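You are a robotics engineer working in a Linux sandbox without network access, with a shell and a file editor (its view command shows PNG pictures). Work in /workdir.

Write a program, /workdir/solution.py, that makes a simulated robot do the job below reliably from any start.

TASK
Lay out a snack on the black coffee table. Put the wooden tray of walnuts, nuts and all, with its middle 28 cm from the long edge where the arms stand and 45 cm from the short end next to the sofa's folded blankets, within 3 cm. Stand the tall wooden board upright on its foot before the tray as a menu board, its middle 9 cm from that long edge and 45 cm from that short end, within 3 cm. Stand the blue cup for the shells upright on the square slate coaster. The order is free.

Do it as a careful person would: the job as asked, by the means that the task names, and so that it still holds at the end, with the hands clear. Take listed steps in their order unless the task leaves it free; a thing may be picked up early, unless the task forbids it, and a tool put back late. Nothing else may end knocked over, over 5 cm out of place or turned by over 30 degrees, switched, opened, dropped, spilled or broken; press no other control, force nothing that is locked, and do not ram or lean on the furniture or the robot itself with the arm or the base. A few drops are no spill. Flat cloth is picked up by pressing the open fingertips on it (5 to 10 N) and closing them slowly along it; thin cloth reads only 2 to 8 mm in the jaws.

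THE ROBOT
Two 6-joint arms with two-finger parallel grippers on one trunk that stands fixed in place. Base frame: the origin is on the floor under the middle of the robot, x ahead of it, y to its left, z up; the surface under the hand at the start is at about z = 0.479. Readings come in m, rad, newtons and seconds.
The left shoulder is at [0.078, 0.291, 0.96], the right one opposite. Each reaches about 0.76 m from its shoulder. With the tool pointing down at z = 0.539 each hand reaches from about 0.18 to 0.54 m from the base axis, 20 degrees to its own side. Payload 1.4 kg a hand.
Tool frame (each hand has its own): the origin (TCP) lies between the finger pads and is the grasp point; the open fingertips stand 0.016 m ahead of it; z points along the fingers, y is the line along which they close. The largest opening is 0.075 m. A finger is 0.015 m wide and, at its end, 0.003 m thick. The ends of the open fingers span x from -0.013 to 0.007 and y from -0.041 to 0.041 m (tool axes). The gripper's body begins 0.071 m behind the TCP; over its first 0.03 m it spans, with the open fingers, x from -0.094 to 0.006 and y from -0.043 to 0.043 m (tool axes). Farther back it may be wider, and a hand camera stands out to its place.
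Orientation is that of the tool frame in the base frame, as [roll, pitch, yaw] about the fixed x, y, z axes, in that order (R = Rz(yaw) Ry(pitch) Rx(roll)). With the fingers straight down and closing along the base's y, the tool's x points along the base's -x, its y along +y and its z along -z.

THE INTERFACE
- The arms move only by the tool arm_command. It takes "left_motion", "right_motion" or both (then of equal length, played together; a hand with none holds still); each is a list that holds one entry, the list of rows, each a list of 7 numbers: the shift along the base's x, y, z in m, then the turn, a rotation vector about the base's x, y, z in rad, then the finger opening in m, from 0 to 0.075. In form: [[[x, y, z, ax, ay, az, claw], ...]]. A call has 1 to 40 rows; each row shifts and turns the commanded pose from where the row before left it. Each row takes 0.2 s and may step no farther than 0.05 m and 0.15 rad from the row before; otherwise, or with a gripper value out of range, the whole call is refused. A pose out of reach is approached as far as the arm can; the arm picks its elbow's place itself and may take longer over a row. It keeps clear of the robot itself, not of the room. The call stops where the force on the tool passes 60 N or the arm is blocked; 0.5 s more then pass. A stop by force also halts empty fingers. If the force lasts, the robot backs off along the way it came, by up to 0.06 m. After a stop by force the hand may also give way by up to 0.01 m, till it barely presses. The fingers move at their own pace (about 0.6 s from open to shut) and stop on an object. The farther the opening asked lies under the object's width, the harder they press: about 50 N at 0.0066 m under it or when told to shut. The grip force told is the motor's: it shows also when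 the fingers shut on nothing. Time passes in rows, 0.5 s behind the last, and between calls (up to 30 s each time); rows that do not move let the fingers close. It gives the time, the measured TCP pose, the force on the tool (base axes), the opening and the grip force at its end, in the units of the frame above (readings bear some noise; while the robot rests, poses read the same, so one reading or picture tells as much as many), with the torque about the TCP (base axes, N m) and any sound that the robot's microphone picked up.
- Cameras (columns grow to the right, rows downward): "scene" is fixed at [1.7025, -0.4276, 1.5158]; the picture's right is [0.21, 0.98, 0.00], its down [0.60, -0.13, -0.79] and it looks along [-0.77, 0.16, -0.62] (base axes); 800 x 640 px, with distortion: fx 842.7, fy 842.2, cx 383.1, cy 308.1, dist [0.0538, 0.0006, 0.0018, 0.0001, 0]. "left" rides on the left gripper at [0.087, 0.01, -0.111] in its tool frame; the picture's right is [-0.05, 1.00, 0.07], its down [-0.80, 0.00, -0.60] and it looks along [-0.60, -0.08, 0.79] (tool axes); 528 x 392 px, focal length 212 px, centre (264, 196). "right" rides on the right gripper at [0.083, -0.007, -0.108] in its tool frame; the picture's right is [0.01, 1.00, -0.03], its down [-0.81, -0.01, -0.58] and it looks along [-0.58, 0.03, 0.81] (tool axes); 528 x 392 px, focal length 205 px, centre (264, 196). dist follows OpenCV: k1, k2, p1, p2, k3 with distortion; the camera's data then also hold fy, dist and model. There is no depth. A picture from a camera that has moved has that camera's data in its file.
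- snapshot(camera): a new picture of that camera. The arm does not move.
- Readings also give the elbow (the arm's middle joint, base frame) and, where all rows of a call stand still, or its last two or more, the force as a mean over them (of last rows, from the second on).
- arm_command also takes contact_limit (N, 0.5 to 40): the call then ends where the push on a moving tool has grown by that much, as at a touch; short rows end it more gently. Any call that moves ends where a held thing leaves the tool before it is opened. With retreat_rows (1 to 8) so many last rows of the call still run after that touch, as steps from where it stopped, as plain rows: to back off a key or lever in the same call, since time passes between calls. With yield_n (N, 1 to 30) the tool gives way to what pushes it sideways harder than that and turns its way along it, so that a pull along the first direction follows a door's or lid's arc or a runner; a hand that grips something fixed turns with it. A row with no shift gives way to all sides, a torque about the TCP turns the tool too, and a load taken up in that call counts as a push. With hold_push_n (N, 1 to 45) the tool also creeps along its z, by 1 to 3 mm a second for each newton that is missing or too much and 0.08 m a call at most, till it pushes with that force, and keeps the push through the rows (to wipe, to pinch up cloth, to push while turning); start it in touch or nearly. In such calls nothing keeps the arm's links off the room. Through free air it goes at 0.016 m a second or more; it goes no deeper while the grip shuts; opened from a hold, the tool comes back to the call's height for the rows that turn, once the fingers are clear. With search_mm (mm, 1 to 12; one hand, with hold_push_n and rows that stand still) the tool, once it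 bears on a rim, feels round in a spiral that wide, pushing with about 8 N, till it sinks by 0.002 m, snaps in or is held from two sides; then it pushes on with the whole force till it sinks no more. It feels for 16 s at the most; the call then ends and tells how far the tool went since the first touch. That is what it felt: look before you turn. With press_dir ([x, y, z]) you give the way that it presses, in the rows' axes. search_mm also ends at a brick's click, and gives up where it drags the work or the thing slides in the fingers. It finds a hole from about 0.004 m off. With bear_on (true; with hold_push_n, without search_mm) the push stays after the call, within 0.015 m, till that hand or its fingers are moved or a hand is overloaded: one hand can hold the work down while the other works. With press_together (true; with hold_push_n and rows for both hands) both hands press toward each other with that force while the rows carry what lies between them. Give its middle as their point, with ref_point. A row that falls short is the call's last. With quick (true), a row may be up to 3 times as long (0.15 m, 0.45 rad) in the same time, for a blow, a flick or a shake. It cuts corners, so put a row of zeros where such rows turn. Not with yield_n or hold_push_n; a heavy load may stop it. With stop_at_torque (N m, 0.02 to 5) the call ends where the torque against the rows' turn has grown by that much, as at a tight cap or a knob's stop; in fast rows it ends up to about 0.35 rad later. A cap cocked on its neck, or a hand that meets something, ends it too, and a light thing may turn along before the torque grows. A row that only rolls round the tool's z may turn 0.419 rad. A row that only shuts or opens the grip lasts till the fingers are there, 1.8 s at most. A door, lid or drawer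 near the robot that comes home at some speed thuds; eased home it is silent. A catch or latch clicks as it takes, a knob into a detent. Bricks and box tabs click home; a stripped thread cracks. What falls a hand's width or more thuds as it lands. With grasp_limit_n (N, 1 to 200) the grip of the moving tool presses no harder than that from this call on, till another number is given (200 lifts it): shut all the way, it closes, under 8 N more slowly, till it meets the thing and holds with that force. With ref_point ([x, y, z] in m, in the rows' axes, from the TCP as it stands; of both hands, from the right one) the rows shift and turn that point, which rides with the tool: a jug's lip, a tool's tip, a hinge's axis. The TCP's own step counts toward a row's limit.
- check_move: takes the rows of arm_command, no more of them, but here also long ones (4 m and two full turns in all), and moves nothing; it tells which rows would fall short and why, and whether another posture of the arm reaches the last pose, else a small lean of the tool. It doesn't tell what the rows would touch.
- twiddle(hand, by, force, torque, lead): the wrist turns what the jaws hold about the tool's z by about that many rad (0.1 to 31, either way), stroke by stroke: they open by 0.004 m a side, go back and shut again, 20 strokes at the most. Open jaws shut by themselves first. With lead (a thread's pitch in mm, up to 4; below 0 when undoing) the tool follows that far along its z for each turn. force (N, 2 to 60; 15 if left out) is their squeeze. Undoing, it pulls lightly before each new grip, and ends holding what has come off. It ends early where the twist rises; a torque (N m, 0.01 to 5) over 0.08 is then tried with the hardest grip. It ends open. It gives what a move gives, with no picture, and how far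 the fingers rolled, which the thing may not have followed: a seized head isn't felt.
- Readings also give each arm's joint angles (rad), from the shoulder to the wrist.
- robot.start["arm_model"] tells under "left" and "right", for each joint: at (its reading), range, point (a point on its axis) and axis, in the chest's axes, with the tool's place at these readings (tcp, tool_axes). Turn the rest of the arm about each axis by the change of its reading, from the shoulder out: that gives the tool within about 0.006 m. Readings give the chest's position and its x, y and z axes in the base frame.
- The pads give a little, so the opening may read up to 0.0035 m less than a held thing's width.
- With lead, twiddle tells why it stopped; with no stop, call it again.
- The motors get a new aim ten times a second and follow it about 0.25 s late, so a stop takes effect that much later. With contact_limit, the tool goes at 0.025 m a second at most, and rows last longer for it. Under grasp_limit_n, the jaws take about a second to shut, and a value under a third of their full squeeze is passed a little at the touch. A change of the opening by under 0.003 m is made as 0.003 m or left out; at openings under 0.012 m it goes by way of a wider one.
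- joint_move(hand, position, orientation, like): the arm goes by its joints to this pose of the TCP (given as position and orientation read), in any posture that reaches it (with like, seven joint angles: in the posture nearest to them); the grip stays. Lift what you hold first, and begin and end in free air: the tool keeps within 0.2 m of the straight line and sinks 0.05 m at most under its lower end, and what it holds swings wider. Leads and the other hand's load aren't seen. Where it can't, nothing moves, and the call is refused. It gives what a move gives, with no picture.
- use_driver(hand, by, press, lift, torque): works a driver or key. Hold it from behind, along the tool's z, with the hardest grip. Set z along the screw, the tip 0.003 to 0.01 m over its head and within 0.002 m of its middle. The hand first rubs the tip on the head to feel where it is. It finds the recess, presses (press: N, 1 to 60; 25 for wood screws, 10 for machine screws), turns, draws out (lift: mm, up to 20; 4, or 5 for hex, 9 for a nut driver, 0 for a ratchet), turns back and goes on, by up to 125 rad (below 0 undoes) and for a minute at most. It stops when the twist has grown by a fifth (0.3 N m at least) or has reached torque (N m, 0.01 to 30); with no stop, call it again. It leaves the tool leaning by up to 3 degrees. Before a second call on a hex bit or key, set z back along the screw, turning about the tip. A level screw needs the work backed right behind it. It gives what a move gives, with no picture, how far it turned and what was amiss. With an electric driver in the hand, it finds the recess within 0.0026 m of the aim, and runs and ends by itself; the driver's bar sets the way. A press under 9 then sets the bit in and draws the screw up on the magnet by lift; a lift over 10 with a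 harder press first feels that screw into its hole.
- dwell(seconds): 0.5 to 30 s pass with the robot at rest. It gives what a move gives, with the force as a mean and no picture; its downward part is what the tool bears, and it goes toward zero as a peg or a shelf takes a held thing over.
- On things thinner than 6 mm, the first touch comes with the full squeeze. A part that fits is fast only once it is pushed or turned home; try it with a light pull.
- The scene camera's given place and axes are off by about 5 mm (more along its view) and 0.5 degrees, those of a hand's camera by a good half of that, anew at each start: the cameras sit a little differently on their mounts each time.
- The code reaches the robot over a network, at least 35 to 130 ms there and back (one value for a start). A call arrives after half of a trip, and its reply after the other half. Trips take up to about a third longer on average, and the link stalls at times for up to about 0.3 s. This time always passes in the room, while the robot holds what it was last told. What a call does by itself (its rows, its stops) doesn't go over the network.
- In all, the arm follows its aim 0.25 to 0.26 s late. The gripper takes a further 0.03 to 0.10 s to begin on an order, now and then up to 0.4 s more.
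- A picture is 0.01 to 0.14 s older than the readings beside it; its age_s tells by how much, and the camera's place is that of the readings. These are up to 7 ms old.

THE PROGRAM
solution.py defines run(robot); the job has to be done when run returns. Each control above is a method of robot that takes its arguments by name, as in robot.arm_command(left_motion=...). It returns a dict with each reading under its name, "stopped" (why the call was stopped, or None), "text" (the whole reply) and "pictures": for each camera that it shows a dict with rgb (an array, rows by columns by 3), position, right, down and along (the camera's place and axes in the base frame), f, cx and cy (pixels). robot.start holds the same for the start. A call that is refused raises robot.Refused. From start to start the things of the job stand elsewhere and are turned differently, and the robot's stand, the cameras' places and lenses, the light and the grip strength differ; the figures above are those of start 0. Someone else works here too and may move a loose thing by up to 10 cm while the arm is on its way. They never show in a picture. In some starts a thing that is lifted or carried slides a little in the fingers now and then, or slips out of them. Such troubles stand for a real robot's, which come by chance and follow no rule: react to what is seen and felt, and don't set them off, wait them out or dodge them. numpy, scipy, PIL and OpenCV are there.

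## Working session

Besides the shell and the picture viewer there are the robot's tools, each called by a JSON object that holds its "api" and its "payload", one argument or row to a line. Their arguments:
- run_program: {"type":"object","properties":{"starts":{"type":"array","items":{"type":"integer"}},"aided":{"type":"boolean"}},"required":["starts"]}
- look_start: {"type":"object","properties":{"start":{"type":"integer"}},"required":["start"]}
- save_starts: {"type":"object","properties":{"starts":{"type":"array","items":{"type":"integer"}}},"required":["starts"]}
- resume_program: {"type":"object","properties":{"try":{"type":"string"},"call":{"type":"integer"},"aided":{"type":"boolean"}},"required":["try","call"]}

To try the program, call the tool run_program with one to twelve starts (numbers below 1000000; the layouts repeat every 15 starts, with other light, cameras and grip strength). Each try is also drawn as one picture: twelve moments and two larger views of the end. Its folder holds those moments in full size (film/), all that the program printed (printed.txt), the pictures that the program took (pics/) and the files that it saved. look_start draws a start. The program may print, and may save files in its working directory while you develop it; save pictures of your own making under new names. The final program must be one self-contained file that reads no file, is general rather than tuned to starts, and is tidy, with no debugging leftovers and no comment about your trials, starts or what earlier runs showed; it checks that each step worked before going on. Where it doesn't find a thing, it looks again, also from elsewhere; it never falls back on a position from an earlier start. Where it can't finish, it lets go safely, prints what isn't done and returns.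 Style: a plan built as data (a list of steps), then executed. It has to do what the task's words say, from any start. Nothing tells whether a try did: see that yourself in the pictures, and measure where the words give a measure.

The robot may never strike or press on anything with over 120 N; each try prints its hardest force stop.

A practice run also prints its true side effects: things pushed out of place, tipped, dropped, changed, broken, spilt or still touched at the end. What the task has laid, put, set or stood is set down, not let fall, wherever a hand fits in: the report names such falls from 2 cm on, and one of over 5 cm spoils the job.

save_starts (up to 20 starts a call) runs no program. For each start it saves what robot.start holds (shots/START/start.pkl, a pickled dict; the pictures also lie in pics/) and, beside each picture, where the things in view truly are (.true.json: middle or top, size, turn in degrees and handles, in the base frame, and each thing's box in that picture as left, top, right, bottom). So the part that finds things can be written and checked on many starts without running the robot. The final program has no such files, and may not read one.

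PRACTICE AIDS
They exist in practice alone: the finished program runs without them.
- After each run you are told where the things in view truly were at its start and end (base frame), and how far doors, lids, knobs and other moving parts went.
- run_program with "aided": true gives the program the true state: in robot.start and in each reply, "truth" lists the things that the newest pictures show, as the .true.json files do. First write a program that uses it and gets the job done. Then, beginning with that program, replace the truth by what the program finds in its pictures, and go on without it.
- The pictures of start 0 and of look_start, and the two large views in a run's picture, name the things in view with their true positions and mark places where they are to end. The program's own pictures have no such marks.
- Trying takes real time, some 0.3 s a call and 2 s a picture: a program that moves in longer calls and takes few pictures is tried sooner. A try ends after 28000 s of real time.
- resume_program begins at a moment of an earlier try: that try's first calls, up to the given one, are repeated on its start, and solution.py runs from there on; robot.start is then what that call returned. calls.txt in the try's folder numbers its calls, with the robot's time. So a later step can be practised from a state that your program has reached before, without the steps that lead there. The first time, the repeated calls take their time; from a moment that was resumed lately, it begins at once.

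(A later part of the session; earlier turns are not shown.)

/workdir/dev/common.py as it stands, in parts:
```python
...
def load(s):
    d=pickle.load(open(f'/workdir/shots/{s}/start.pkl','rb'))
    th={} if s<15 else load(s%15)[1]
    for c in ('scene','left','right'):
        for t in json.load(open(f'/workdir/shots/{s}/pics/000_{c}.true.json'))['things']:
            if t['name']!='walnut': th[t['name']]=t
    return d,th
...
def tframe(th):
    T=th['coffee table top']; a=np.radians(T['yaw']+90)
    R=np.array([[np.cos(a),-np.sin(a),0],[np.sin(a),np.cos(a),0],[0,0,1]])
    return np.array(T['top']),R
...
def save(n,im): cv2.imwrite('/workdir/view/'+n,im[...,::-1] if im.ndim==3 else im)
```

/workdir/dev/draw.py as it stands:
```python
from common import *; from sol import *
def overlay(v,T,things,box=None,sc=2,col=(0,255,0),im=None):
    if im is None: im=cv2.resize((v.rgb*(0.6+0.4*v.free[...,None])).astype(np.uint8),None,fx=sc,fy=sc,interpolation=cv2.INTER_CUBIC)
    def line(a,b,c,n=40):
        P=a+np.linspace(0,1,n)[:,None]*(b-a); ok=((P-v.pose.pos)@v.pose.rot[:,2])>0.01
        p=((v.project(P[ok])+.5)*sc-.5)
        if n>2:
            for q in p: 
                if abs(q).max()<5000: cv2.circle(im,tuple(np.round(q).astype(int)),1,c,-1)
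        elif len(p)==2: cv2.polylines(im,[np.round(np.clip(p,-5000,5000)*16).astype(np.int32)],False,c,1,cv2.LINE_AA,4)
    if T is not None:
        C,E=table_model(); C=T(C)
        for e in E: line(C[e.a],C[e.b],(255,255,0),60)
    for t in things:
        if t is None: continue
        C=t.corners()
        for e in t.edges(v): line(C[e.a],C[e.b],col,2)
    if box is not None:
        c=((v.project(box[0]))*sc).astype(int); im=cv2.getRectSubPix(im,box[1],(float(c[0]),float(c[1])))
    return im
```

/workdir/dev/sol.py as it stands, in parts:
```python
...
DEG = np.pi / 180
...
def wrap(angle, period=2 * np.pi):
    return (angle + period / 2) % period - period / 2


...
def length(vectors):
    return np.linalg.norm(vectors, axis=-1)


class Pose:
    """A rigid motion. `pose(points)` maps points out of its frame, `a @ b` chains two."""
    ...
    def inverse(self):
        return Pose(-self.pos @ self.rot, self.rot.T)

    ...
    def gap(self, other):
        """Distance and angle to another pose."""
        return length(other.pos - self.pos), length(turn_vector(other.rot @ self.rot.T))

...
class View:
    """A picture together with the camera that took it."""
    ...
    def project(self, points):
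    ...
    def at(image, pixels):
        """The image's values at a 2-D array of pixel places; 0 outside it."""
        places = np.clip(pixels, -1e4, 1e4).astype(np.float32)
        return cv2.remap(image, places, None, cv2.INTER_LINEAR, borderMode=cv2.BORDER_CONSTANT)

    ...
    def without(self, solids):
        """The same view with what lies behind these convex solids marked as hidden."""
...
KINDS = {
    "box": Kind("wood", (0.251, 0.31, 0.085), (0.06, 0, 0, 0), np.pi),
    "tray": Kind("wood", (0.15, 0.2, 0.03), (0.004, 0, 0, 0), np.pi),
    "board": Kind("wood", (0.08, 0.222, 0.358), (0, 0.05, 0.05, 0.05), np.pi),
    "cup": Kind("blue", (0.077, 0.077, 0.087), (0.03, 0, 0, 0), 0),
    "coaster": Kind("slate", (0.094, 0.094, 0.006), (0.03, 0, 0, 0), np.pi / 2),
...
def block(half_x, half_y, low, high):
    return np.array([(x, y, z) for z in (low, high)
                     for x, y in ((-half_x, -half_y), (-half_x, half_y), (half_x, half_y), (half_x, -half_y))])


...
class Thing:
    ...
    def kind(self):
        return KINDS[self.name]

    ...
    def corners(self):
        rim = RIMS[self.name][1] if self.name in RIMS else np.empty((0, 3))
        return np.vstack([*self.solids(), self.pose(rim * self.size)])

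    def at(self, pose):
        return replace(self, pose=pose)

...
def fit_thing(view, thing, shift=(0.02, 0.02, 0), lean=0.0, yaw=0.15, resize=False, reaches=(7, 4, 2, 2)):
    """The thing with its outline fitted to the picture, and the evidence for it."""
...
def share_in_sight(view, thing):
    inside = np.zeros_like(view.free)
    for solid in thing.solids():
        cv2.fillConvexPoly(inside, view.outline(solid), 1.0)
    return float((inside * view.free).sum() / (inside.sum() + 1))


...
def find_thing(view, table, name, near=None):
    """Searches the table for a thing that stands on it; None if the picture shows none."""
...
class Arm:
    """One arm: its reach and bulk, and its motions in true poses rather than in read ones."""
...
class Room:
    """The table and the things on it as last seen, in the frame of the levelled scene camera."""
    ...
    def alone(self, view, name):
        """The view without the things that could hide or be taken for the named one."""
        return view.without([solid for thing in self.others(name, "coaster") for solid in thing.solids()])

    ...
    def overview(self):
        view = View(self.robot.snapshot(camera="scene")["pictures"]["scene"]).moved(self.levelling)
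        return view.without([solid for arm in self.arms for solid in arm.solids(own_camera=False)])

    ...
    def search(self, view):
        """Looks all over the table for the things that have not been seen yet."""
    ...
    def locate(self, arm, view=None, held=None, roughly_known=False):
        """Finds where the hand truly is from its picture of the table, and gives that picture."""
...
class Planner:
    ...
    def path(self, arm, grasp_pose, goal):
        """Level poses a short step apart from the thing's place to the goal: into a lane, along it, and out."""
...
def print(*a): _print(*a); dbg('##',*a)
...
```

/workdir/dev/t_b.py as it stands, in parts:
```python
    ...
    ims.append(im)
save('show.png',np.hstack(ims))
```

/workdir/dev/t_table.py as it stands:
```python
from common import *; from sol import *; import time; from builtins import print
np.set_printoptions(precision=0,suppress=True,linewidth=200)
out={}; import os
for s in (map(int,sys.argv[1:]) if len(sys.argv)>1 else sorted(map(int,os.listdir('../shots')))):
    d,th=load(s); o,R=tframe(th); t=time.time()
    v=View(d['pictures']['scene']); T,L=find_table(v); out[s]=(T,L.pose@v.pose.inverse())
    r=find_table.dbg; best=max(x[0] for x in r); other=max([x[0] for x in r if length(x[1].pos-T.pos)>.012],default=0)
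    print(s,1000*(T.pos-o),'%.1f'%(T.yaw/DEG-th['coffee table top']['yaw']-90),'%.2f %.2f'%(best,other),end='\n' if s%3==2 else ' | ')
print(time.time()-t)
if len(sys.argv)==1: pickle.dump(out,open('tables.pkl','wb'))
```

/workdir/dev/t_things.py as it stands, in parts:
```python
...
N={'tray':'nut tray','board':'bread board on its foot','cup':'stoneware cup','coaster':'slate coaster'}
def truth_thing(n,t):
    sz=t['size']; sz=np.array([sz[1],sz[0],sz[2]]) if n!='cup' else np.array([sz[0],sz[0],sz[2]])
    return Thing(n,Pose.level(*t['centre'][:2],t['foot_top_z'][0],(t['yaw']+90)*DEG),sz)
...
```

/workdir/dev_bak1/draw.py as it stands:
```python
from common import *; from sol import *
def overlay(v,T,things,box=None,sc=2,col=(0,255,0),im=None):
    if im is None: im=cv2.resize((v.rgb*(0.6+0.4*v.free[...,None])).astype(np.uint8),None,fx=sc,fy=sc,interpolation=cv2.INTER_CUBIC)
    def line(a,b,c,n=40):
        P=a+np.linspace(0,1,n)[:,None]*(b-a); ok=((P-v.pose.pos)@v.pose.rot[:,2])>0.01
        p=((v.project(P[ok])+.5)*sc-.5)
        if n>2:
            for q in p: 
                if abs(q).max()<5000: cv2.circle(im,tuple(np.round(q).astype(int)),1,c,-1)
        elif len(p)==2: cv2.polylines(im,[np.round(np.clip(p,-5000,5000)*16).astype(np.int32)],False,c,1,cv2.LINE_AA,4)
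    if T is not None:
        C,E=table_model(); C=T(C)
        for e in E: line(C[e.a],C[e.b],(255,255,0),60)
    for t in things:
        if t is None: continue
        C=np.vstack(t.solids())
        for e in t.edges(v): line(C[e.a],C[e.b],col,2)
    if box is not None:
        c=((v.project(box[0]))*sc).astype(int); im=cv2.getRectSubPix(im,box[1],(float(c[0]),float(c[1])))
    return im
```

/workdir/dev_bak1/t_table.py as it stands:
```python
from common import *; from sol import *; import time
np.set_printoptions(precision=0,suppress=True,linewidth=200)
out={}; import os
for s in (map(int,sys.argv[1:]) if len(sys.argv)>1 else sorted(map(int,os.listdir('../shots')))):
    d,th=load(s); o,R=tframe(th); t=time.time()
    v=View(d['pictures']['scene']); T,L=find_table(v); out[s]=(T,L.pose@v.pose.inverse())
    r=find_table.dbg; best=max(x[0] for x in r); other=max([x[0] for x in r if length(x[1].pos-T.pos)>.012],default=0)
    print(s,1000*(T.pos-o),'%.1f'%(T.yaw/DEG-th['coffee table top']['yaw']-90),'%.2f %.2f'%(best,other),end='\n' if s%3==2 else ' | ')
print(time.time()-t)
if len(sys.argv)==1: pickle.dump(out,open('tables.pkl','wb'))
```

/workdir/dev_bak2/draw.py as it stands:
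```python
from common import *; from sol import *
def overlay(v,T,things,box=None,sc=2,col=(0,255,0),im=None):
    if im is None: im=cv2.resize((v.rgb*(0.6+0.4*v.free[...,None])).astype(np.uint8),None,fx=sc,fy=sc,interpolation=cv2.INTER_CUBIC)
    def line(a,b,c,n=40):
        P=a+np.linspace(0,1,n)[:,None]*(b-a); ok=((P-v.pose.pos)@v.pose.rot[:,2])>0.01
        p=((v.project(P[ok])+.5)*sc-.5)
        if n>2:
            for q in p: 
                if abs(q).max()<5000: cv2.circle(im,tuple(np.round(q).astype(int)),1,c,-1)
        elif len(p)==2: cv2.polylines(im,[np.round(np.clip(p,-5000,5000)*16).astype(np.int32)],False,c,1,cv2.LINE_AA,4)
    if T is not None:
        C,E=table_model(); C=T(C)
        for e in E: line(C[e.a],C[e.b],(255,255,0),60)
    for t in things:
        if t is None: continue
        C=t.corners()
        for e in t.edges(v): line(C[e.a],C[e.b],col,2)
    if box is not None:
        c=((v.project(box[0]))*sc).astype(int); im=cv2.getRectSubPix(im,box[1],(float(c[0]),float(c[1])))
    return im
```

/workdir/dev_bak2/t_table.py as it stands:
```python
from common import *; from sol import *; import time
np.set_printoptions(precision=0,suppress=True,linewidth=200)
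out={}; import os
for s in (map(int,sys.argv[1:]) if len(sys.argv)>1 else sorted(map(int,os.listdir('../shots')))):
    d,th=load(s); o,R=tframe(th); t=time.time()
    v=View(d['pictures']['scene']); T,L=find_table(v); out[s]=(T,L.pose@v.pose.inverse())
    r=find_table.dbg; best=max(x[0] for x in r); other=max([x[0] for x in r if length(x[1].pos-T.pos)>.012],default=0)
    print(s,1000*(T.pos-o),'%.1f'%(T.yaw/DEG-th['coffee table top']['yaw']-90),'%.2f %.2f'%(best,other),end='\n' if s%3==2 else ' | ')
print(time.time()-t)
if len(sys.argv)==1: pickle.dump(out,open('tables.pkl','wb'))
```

View /workdir/view/a.png

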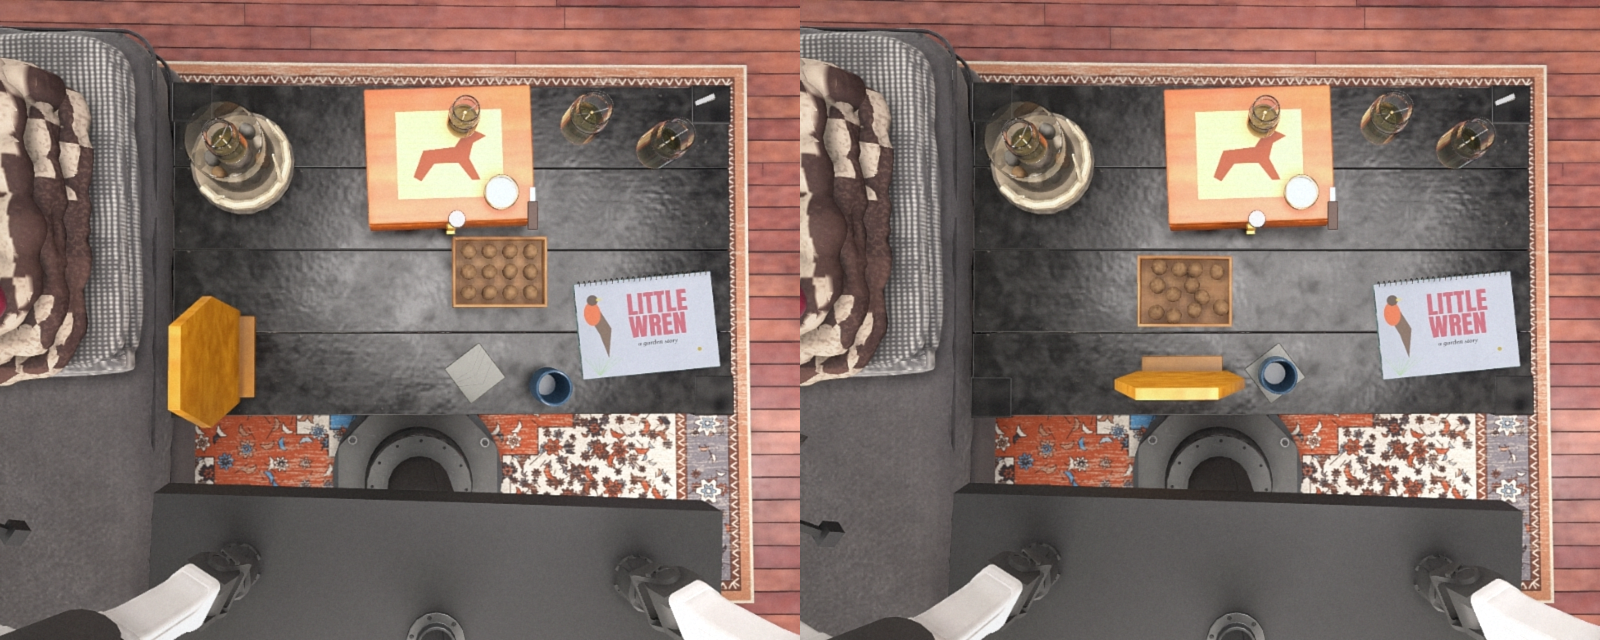

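{"api": "save_starts", "payload": {
  "starts": [60,61,62,63,64,65,66,67,68,69,70,71,72,73,74,75,76,77,78,79]
}}

```text
shots/60: start.pkl, pics/000_scene.true.json, pics/000_right.true.json, pics/000_left.true.json
shots/61: start.pkl, pics/000_scene.true.json, pics/000_right.true.json, pics/000_left.true.json
shots/62: start.pkl, pics/000_scene.true.json, pics/000_right.true.json, pics/000_left.true.json
shots/63: start.pkl, pics/000_scene.true.json, pics/000_right.true.json, pics/000_left.true.json
shots/64: start.pkl, pics/000_scene.true.json, pics/000_right.true.json, pics/000_left.true.json
shots/65: start.pkl, pics/000_scene.true.json, pics/000_right.true.json, pics/000_left.true.json
shots/66: start.pkl, pics/000_scene.true.json, pics/000_right.true.json, pics/000_left.true.json
shots/67: start.pkl, pics/000_scene.true.json, pics/000_right.true.json, pics/000_left.true.json
shots/68: start.pkl, pics/000_scene.true.json, pics/000_right.true.json, pics/000_left.true.json
shots/69: start.pkl, pics/000_scene.true.json, pics/000_right.true.json, pics/000_left.true.json
shots/70: start.pkl, pics/000_scene.true.json, pics/000_right.true.json, pics/000_left.true.json
shots/71: start.pkl, pics/000_scene.true.json, pics/000_right.true.json, pics/000_left.true.json
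shots/72: start.pkl, pics/000_scene.true.json, pics/000_right.true.json, pics/000_left.true.json
shots/73: start.pkl, pics/000_scene.true.json, pics/000_right.true.json, pics/000_left.true.json
shots/74: start.pkl, pics/000_scene.true.json, pics/000_right.true.json, pics/000_left.true.json
shots/75: start.pkl, pics/000_scene.true.json, pics/000_right.true.json, pics/000_left.true.json
shots/76: start.pkl, pics/000_scene.true.json, pics/000_right.true.json, pics/000_left.true.json
shots/77: start.pkl, pics/000_scene.true.json, pics/000_right.true.json, pics/000_left.true.json
shots/78: start.pkl, pics/000_scene.true.json, pics/000_right.true.json, pics/000_left.true.json
shots/79: start.pkl, pics/000_scene.true.json, pics/000_right.true.json, pics/000_left.true.json
```

{"api": "save_starts", "payload": {
  "starts": [80,81,82,83,84,85,86,87,88,89,90,91,92,93,94,95,96,97,98,99]
}}

```text
shots/80: start.pkl, pics/000_scene.true.json, pics/000_right.true.json, pics/000_left.true.json
shots/81: start.pkl, pics/000_scene.true.json, pics/000_right.true.json, pics/000_left.true.json
shots/82: start.pkl, pics/000_scene.true.json, pics/000_right.true.json, pics/000_left.true.json
shots/83: start.pkl, pics/000_scene.true.json, pics/000_right.true.json, pics/000_left.true.json
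shots/84: start.pkl, pics/000_scene.true.json, pics/000_right.true.json, pics/000_left.true.json
shots/85: start.pkl, pics/000_scene.true.json, pics/000_right.true.json, pics/000_left.true.json
shots/86: start.pkl, pics/000_scene.true.json, pics/000_right.true.json, pics/000_left.true.json
shots/87: start.pkl, pics/000_scene.true.json, pics/000_right.true.json, pics/000_left.true.json
shots/88: start.pkl, pics/000_scene.true.json, pics/000_right.true.json, pics/000_left.true.json
shots/89: start.pkl, pics/000_scene.true.json, pics/000_right.true.json, pics/000_left.true.json
shots/90: start.pkl, pics/000_scene.true.json, pics/000_right.true.json, pics/000_left.true.json
shots/91: start.pkl, pics/000_scene.true.json, pics/000_right.true.json, pics/000_left.true.json
shots/92: start.pkl, pics/000_scene.true.json, pics/000_right.true.json, pics/000_left.true.json
shots/93: start.pkl, pics/000_scene.true.json, pics/000_right.true.json, pics/000_left.true.json
shots/94: start.pkl, pics/000_scene.true.json, pics/000_right.true.json, pics/000_left.true.json
shots/95: start.pkl, pics/000_scene.true.json, pics/000_right.true.json, pics/000_left.true.json
shots/96: start.pkl, pics/000_scene.true.json, pics/000_right.true.json, pics/000_left.true.json
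shots/97: start.pkl, pics/000_scene.true.json, pics/000_right.true.json, pics/000_left.true.json
shots/98: start.pkl, pics/000_scene.true.json, pics/000_right.true.json, pics/000_left.true.json
shots/99: start.pkl, pics/000_scene.true.json, pics/000_right.true.json, pics/000_left.true.json
```

```bash
cd /workdir/dev && export OMP_NUM_THREADS=1; time python3 t_table.py > /tmp/tt.txt 2>&1; tail -16 /tmp/tt.txt
```

```text
54 [ -7. -16.  -9.] 0.4 3.22 2.00 | 55 [ 0. -6.  6.] 0.3 3.80 3.64 | 56 [  4. -10.   5.] 0.1 3.82 3.53
57 [-2.  6.  4.] -0.0 3.18 2.49 | 58 [-2.  9.  1.] -1.0 3.75 3.19 | 59 [ 1. -3.  4.] -0.0 3.95 3.77
60 [-6. -6. -8.] 0.6 3.47 3.04 | 61 [-3.  9.  1.] 0.4 3.90 3.16 | 62 [-6.  9. -7.] 0.2 3.46 2.55
63 [10.  6. 28.] -1.0 3.34 3.32 | 64 [-10.  -9.  -6.] -0.6 4.02 3.02 | 65 [-1. -0. -7.] -0.3 3.71 2.66
66 [-7.  8.  3.] -0.7 3.14 2.91 | 67 [12. -8.  1.] 0.2 4.06 3.57 | 68 [ -8.   1. -17.] 0.5 3.58 2.52
69 [-14.  -4.  -8.] 0.3 3.68 2.51 | 70 [-1. -8.  0.] 0.3 3.91 3.68 | 71 [-17.  -2. -13.] 0.3 3.35 3.01
72 [ 4.  3. -2.] -0.3 4.01 3.78 | 73 [-2.  5.  6.] -0.3 3.52 3.12 | 74 [-11.   5.  -9.] 0.5 3.54 3.23
75 [ -6.  -4. -10.] 0.0 3.59 2.93 | 76 [  4. -10.  -9.] 0.0 3.97 2.63 | 77 [-1. -3. -2.] 0.1 3.99 2.91
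78 [2. 6. 1.] -0.8 3.56 2.58 | 79 [-18.  -3.   9.] -0.2 3.46 2.51 | 80 [-8. -2.  2.] 0.3 4.23 3.02
81 [-4. -1. 14.] -0.8 4.30 3.27 | 82 [  1.   3. -19.] -0.1 3.20 2.15 | 83 [ 3.  2. -2.] -0.2 3.63 2.28
84 [ 2. -0. -7.] 0.2 4.04 3.73 | 85 [ -6. -11.  -8.] 0.2 3.45 2.54 | 86 [-15.  -5.  -9.] -0.1 4.43 4.22
87 [13. 10.  2.] -0.1 3.48 2.37 | 88 [-2. -0. -6.] -0.9 4.03 3.13 | 89 [  1.   4. -13.] -0.2 3.35 3.16
90 [ -6. -15.   3.] 0.9 3.86 2.95 | 91 [ 3. -5. -1.] 0.5 3.90 3.09 | 92 [ 3. -3. 13.] 0.5 3.66 3.56
93 [-6. -6. -6.] -0.6 3.10 2.59 | 94 [-3. -5. -7.] -0.4 3.30 2.68 | 95 [  3. -16.   5.] 0.7 4.12 3.97
96 [ -4. -12.  -4.] 0.1 4.27 3.97 | 97 [ 1.  4. 10.] -0.5 3.87 3.79 | 98 [ -2.  -6. -10.] -0.3 3.61 2.44
99 [-0. -5. -9.] 0.1 3.58 2.54 | 1.695354700088501
real	2m43.010s
user	2m40.774s
sys	0m0.941s
```

```bash
cd /workdir/dev && export OMP_NUM_THREADS=1; time python3 t_things.py 2>&1 | grep -v "^[0-9]* box" | tail -50
```

```text
13 tray [  3.1  -8.8  -0.   -0.3  -0.4  -0.1 100.   55.6 266.7 184.4]
13 board [ -0.7  -7.6  -0.3  -0.2  -1.5 -10.1  84.9  53.6 114.  246.3]
20 tray [  0.   -7.5  -0.1  -0.2  -0.2  -0.   68.5  61.9  78.8 151.6]
20 board [  2.1 -11.5  -0.1  -2.   -3.4 -12.9  76.8  61.4 260.9 172. ]
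27 coaster [ -2.1  -0.6  -0.   -1.5  -1.5  -0.1  71.5  53.1   9.3 141.4]
35 coaster [-10.5  -1.4   0.3   2.6   2.6  -0.   78.7  40.6   5.5 145. ]
63 tray [  0.8  -9.4  -0.5  -0.2  -0.2  -0.   63.1  59.3 150.5 159.8]
63 board [ -4.3 -16.9   0.2   0.2  -7.7  -8.5  59.8  48.7 206.  162.4]
63 coaster [ 258.8 -416.8  -18.7    1.4    1.4    0.    67.8   55.2   20.3  147.9]
65 coaster [-10.5   1.3  -0.1   2.8   2.8  -0.   84.5  46.8   4.2 154.9]
66 board [-12.4   0.8  -1.7   1.6   1.6  -2.8  81.8  59.3 259.5 171.9]
73 tray [ -2.   -6.1  -0.2  -0.   -0.   -0.   65.1  63.   91.2 113.1]
Traceback (most recent call last):
  File "/workdir/dev/t_things.py", line 12, in <module>
    bx=find_thing(v,T,'box'); v=v.without(bx.solids()); q=T.inverse()(bx.solids()[0])[:4]; k=q[:,0].argmin()
                                          ^^^^^^^^^
AttributeError: 'NoneType' object has no attribute 'solids'
real	1m17.152s
user	1m16.415s
sys	0m0.587s
```

```bash
cd /workdir/dev && cat > t_all.py <<'E'
from common import *; import sol; from sol import *; from builtins import print
from t_things import truth_thing,N
from multiprocessing import Pool
sol.dbg=sol.dbg_view=lambda *a:0
TT=pickle.load(open('tables.pkl','rb'))
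class R: pass
def setup(s):
    d,th=load(s); r=R(); r.start=d; arms=[Arm(r,'right'),Arm(r,'left')]; room=Room(r,arms); room.table,room.levelling=TT[s]
    r.snapshot=lambda camera:d
    return room,th
def job(s):
    room,th=setup(s); T=room.table; o,Rm=tframe(th); T0=Pose(o,Rm)@Pose((0,-0.003,0)); out={}
    v=room.overview()
    for n in KINDS:
        t=find_thing(room.alone(v,n),T,n); f=find_thing.dbg
        g=n!='box' and N[n] in th and truth_thing(n,th[N[n]])
        vis=g and share_in_sight(room.alone(v,n),g.at(T@T0.inverse()@g.pose))
        if t is None: print(s,n,'none',vis,[(round(x[0],2),round(x[1].evidence,2)) for x in f]); continue
        room.things[n]=t
        c=[x[0] for x in f if x[1] is t][0]; oth=max([(x[0]+3*x[1].evidence) for x in f if length(x[1].pose.pos-t.pose.pos)>.025],default=0)
        if n=='box': out[n]=np.r_[0,0,0,1000*t.size,100*c,100*t.evidence,0,0]; continue
        if not g: continue
        a=T.inverse()@t.pose; b=T0.inverse()@g.pose
        e=np.r_[1000*(a.pos-b.pos)[:2],wrap(a.yaw-b.yaw,t.kind.period)/DEG if t.kind.period else 0,1000*(t.size-g.size),100*c,100*t.evidence,100*(c+3*t.evidence-oth),100*vis]
        out[n]=e
        if length(e[:2])>(8 if n!='board' else 14) or abs(e[2])>3 or abs(e[5])>14 or e[8]<40 or e[7]<33: print(s,n,e)
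    return out
if __name__=='__main__':
    with Pool(2) as p: O=p.map(job,sorted(TT),chunksize=2)
    for n in KINDS: e=np.array([o[n] for o in O if n in o]); print(n,len(e),'med',np.median(e,0),'\n   sd',e.std(0),'\n   min',e.min(0))
E
export OMP_NUM_THREADS=1; time python3 t_all.py 2>&1 | tail -70
```

```text
35 coaster [-10.5  -1.4   0.3   2.6   2.6  -0.   78.7  40.6   5.5  99.9]
40 board [  4.5  -7.4  12.1  -4.1 -15.6 -12.3  21.4  22.   36.8  56.9]
40 cup [ -0.9  -3.7   0.   -0.6  -0.6  -0.6  27.2  27.4 109.3  99.9]
65 coaster [-10.5   1.3  -0.1   2.8   2.8  -0.   84.5  46.8   4.2  99.9]
72 coaster [-104.1  210.7   -7.7    0.4    0.4    0.    63.5   45.1   11.2   74.6]
73 coaster [-8.6 -5.5 -0.6 -1.9 -1.9  0.  89.8 47.6 30.1 99.9]
84 coaster [-8.4  0.2 -2.7 -0.9 -0.9 -0.1 82.5 50.  17.4 99.9]
92 coaster [-6.5 -3.1 -1.9 -2.1 -2.1 -0.1 83.6 54.5 29.2 99.3]
96 coaster [-6.  -4.3  0.8 -1.2 -1.2 -0.1 98.9 47.6 33.  99.9]
97 board [ -1.1  -1.5  -0.2  -1.8   5.8 -19.7  62.9  50.5 214.5 100. ]
97 coaster [-9.5 -1.5 -0.4 -3.6 -3.6 -0.  84.5 59.  24.7 99.9]
13 tray [  3.1  -8.8  -0.   -0.3  -0.4  -0.1 100.   55.6 266.7 100. ]
13 coaster [  1.4  -8.    0.4  -3.3  -3.3  -0.1 100.   64.5 116.4  99.9]
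20 coaster [-6.9 -4.1 -1.3  1.   1.  -0.1 99.7 54.5 40.5 99.9]
50 coaster [-8.4  1.9 -0.8  1.2  1.2 -0.1 98.6 54.7 65.3 99.9]
58 coaster [ -6.2  -5.7   0.2  -3.6  -3.6  -0.1 100.   64.9 106.2  99.9]
63 tray [  0.8  -9.4  -0.5  -0.2  -0.2  -0.   63.1  59.3 150.5  77.7]
63 board [ -4.3 -16.9   0.2   0.2  -7.7  -8.5  59.8  48.7 206.  100. ]
63 cup [  5.   -9.3   0.   -1.6  -1.6  -0.9  55.3  49.9 204.9  99.9]
63 coaster [ 258.8 -416.8  -18.7    1.4    1.4    0.    67.8   55.2   20.3   99.9]
83 box none False [(np.float32(0.7), 0.17), (np.float32(0.7), 0.07), (np.float32(0.7), 0.15), (np.float32(0.7), 0.14), (np.float32(0.6), 0.17), (np.float32(0.6), 0.08), (np.float32(0.6), 0.16), (np.float32(0.6), 0.16), (np.float32(0.56), 0.11), (np.float32(0.56), 0.09), (np.float32(0.56), 0.07), (np.float32(0.56), 0.06)]
91 coaster [-10.1  -1.7  -1.2  -1.7  -1.7  -0.   91.6  47.4  11.5  99.9]
95 board [  0.3   2.4  -0.9  -3.8   0.3  14.1  64.6  45.7 201.7 100. ]
95 coaster [-10.9  -1.4  -0.9   2.3   2.3  -0.   78.3  46.   18.4  99.9]
box 99 med [  0.    0.    0.  243.4 300.7  82.4  77.3  46.5   0.    0. ] 
   sd [ 0.   0.   0.  10.6 13.1  3.6 10.   5.9  0.   0. ] 
   min [  0.    0.    0.  221.8 273.9  75.1  43.4  31.6   0.    0. ]
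tray 100 med [ -1.4  -0.5  -0.1  -0.   -0.   -0.   75.5  68.8 177.6  89.8] 
   sd [ 1.5  2.1  0.2  0.1  0.1  0.  12.7  7.3 73.3 10.2] 
   min [-4.  -9.4 -0.6 -0.3 -0.4 -0.1 43.  42.7 40.6 61.7]
board 100 med [ -1.4   2.5   0.2  -0.4  -1.5  -1.3  65.9  61.7 249.4 100. ] 
   sd [ 3.5  3.7  1.4  2.6  3.7  3.5 11.3  5.8 69.6  6.4] 
   min [-12.4 -16.9  -1.7  -6.4 -15.6 -19.7  21.4  22.   36.8  56.9]
cup 100 med [ -0.5  -0.9   0.   -0.5  -0.5  -0.2  64.7  49.9 213.5  99.9] 
   sd [ 2.5  2.3  0.   1.2  1.2  1.3  8.9  5.5 23.7  3.5] 
   min [ -5.8  -9.3   0.   -2.8  -2.8  -2.8  20.3  27.4 109.3  68.4]
coaster 100 med [ -3.8   0.1  -0.1  -1.8  -1.8  -0.1 100.   66.2  95.8  99.9] 
   sd [28.2 46.7  2.1  1.6  1.6  0.1  8.8  7.2 71.4  4.2] 
   min [-104.1 -416.8  -18.7   -5.5   -5.5   -0.2   63.5   40.6    4.2   74.6]
real	0m55.160s
user	1m46.464s
sys	0m1.829s
```

```bash
cd /workdir/dev && cat > v_all.py <<'E'
from t_all import *
from draw import overlay,save
ims=[]
for s in map(int,sys.argv[1:]):
    room,th=setup(s); v=room.overview(); room.search(v)
    im=overlay(v,room.table,list(room.things.values()),sc=1); cv2.putText(im,str(s),(5,15),0,.5,(255,255,255),1); ims.append(im)
if len(ims)%2: ims.append(0*ims[0])
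save('show.png',np.vstack([np.hstack(ims[i:i+2]) for i in range(0,len(ims),2)]))
E
python3 v_all.py 63 72 83 35
```

```text
(no output)
```

View /workdir/view/show.png

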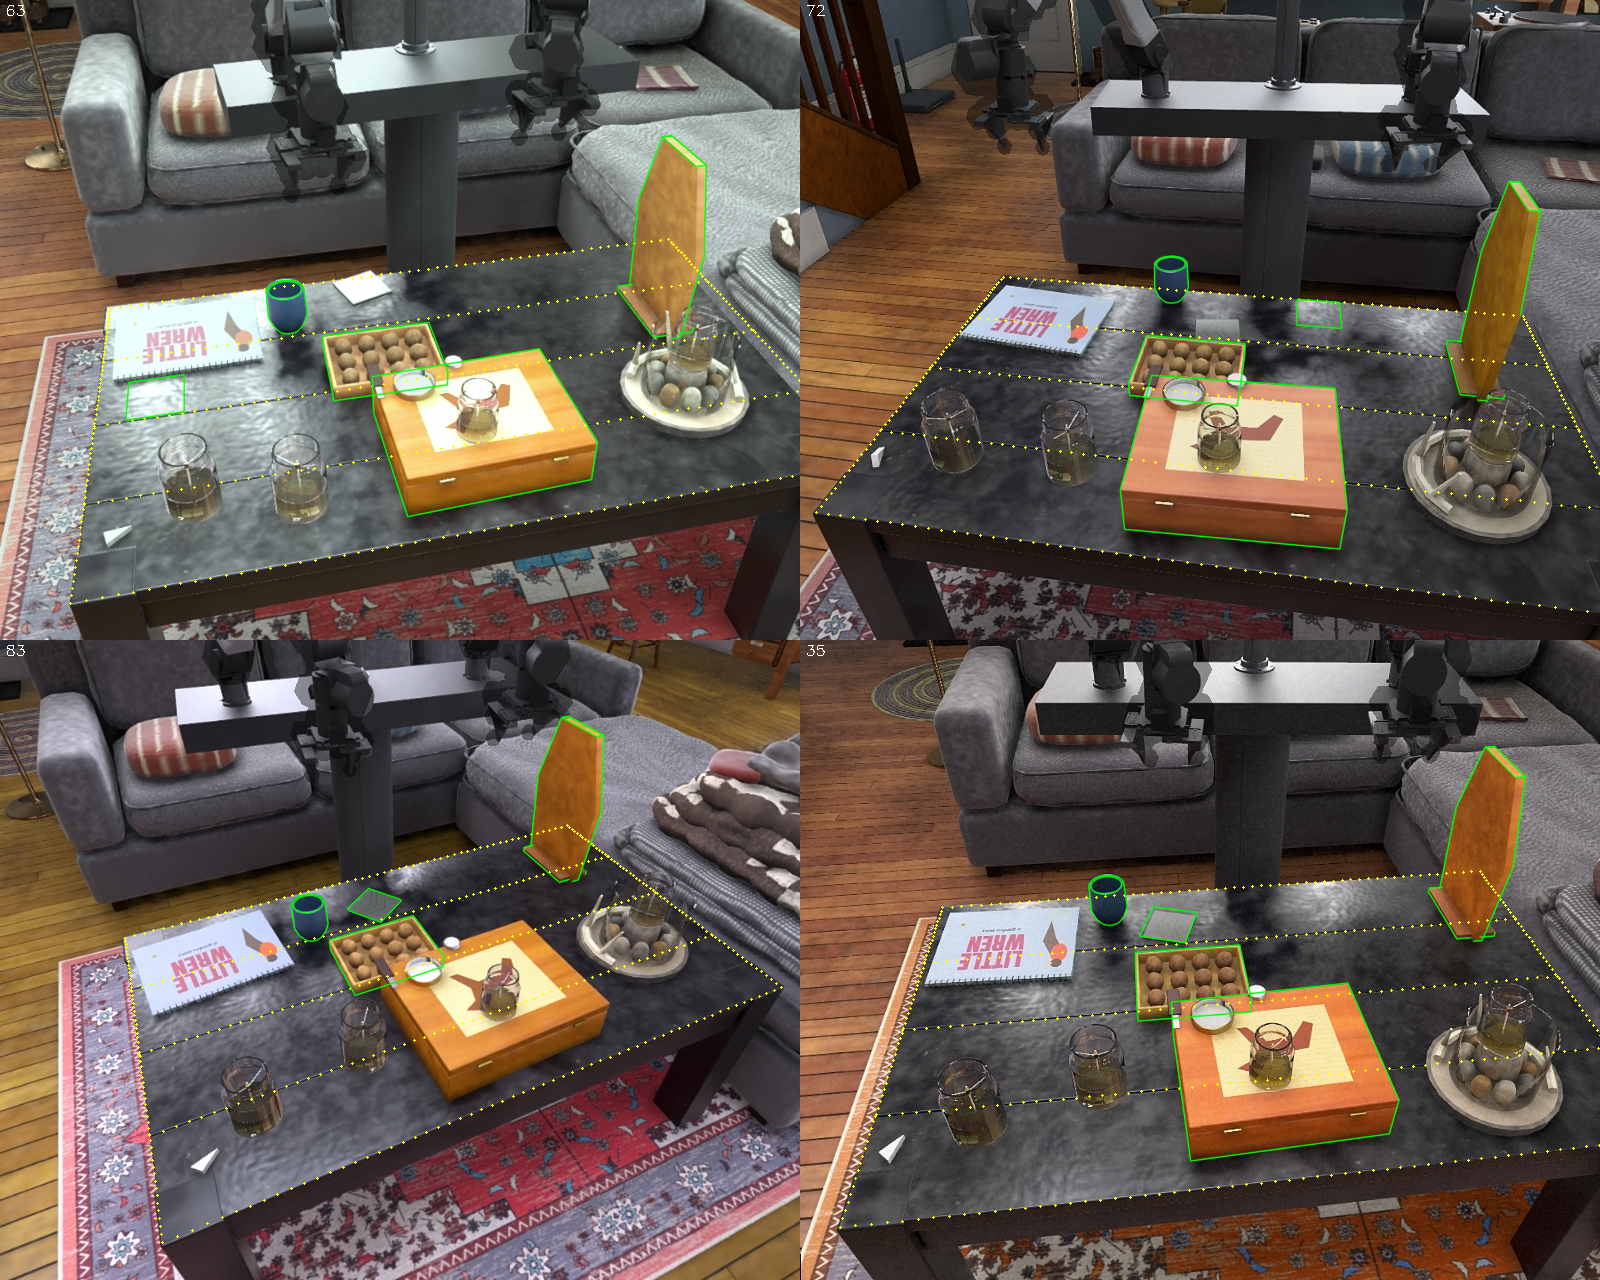

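```bash
cd /workdir/dev && cat > t_co.py <<'E'
from t_all import *
def job(s):
    room,th=setup(s); T=room.table; o,Rm=tframe(th); T0=Pose(o,Rm)@Pose((0,-0.003,0))
    v=room.overview(); room.search(v); room.things.pop('coaster',None)
    hands=[room.locate(a,a.first_view) for a in room.arms]
    own=room.alone(v,'coaster'); find_thing(own,T,'coaster'); F=find_thing.dbg
    g=truth_thing('coaster',th[N['coaster']]); g=g.at(T@T0.inverse()@g.pose)
    slope=length(np.concatenate(np.gradient(v.tone,axis=(0,1)),2))
    out=[]
    for c,t in F:
        inside=(own.free-own.without([t.pose(block(.035,.035,0.006,0.006))]).free)>0
        hv=[]
        for h in hands:
            h=room.alone(h,'coaster'); px=h.project(t.corners()); ok=(h.pose.inverse()(t.corners())[:,2]>.01).all() and (px>0).all() and (px<h.rgb.shape[1::-1]).all()
            hv+=[share_in_sight(h,t)*ok, fit_thing(h,t,reaches=(7,4,2,2)).evidence if ok else 0]
        out.append((s,1000*t.pose.gap(g.pose)[0],c,t.evidence,np.median(slope[inside]) if inside.any() else 9,*hv))
    return out
if __name__=='__main__':
    with Pool(2) as p: O=np.array(sum(p.map(job,sorted(TT),chunksize=2),[]))
    np.save('co.npy',O); np.set_printoptions(precision=2,suppress=True,linewidth=200)
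    tr=O[O[:,1]<14]; fa=O[O[:,1]>30]
    print('starts with true',len(set(tr[:,0])))
    for n,a in (('true',tr),('false',fa)): print(n,len(a)); print(np.percentile(a,[0,2,10,50,90,98,100],axis=0))
    for s in (63,72,35,65): print(O[O[:,0]==s])
E
export OMP_NUM_THREADS=1; time python3 t_co.py
```

```text
starts with true 98
true 212
[[ 0.    1.18  0.66  0.41  0.07  0.    0.    0.    0.  ]
 [ 3.22  1.81  0.75  0.48  0.09  0.    0.    0.    0.  ]
 [ 9.1   2.71  0.98  0.6   0.1   0.    0.    1.    0.51]
 [53.    3.98  1.    0.69  0.13  1.    0.63  1.    0.63]
 [88.    6.71  1.    0.72  0.17  1.    0.69  1.    0.69]
 [94.78 10.06  1.    0.73  0.19  1.    0.71  1.    0.72]
 [99.   11.01  1.    0.75  0.23  1.    0.76  1.    0.73]]
false 381
[[  0.    33.13   0.5    0.15   0.02   0.     0.     0.     0.  ]
 [  1.    47.13   0.51   0.22   0.03   0.     0.     0.     0.  ]
 [ 10.   209.27   0.54   0.28   0.05   0.     0.     0.     0.  ]
 [ 48.   332.66   0.6    0.4    0.18   1.     0.31   0.     0.  ]
 [ 91.   555.17   0.67   0.49   0.53   1.     0.45   1.     0.41]
 [ 98.   698.01   0.79   0.52   0.77   1.     0.52   1.     0.49]
 [ 99.   766.92   0.88   0.55   1.17   1.     0.57   1.     0.59]]
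[[ 63.   594.87   0.74   0.46   0.36   1.     0.34   0.     0.  ]
 [ 63.   490.62   0.68   0.55   0.31   1.     0.38   0.     0.  ]
 [ 63.   534.34   0.64   0.4    0.38   1.     0.25   0.     0.  ]
 [ 63.   487.5    0.63   0.39   0.03   0.     0.     0.     0.  ]
 [ 63.   554.48   0.63   0.39   0.44   1.     0.25   0.     0.  ]
 [ 63.   358.19   0.63   0.47   0.34   1.     0.29   0.     0.  ]]
[[ 72.   433.23   0.71   0.29   0.33   0.77   0.23   0.84   0.31]
 [ 72.   235.03   0.64   0.45   0.4    0.     0.     1.     0.24]
 [ 72.   188.12   0.63   0.39   0.34   1.     0.32   0.     0.  ]
 [ 72.   217.85   0.62   0.36   0.32   0.     0.     1.     0.25]
 [ 72.   312.39   0.62   0.42   0.09   1.     0.36   0.     0.  ]
 [ 72.   272.61   0.61   0.42   0.4    1.     0.28   0.     0.  ]]
[[ 35.    10.59   0.79   0.41   0.16   1.     0.47   1.     0.53]
 [ 35.   250.61   0.67   0.43   0.11   1.     0.39   1.     0.49]
 [ 35.    41.26   0.62   0.4    0.26   1.     0.28   1.     0.18]
 [ 35.   300.26   0.58   0.32   0.5    0.55   0.5    1.     0.2 ]
 [ 35.   322.37   0.58   0.39   0.51   0.84   0.42   1.     0.26]
 [ 35.   254.21   0.57   0.27   0.31   1.     0.14   1.     0.2 ]]
[[ 65.    10.54   0.84   0.47   0.15   1.     0.42   1.     0.47]
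 [ 65.   220.49   0.79   0.45   0.67   1.     0.23   0.     0.  ]
 [ 65.   238.31   0.79   0.47   0.58   1.     0.23   0.     0.  ]
 [ 65.   308.41   0.56   0.36   0.5    0.94   0.41   1.     0.27]
 [ 65.   418.95   0.56   0.49   0.06   1.     0.46   0.     0.  ]
 [ 65.   247.56   0.55   0.44   0.08   1.     0.37   1.     0.41]]
real	2m14.376s
user	4m20.440s
sys	0m4.301s
```

```bash
cd /workdir/dev && cat > v_co.py <<'E'
from t_all import *
from draw import overlay,save
def job(s):
    room,th=setup(s); T=room.table; o,Rm=tframe(th); T0=Pose(o,Rm)@Pose((0,-0.003,0))
    v=room.overview()
    for n in ('box','tray','board','cup'):
        t=find_thing(room.alone(v,n),T,n)
        if t: room.things[n]=t
    hands=[room.alone(room.locate(a,a.first_view),'coaster') for a in room.arms]
    g=truth_thing('coaster',th[N['coaster']]); g=g.at(T@T0.inverse()@g.pose)
    return s,(T,g,[(h.pose,h.free>0) for h in [room.alone(v,'coaster')]+hands])
def views(s,C):
    d,th=load(s); T,g,ps=C[s]; out=[]
    for k,(pose,free) in zip(('scene','right','left'),ps):
        v=View(d['pictures'][k]); v.pose=pose; v.free=free.astype(np.float32); out.append(v)
    return T,g,out
if __name__=='__main__':
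    import os
    C=pickle.load(open('co.pkl','rb')) if os.path.exists('co.pkl') else {}
    with Pool(2) as p: C.update(p.map(job,[s for s in sorted(TT) if s not in C],chunksize=2))
    pickle.dump(C,open('co.pkl','wb'))
    ims=[]
    for s in (63,72,35,65,73,84,91,92,95,96,97,27,20,0,1,2,3,4):
        T,g,vs=views(s,C)
        for v in (vs[0],max(vs[1:],key=lambda h:share_in_sight(h,g))):
            c=v.project(g.top); ims.append(cv2.resize(cv2.getRectSubPix(v.rgb,(88,66),(float(c[0]),float(c[1]))),None,fx=3,fy=3,interpolation=cv2.INTER_CUBIC)); cv2.putText(ims[-1],str(s),(5,15),0,.5,(255,0,0),1)
    save('show.png',np.vstack([np.hstack(ims[i:i+6]) for i in range(0,len(ims),6)]))
E
export OMP_NUM_THREADS=1; time python3 v_co.py
```

```text
real	1m27.883s
user	2m45.301s
sys	0m4.231s
```

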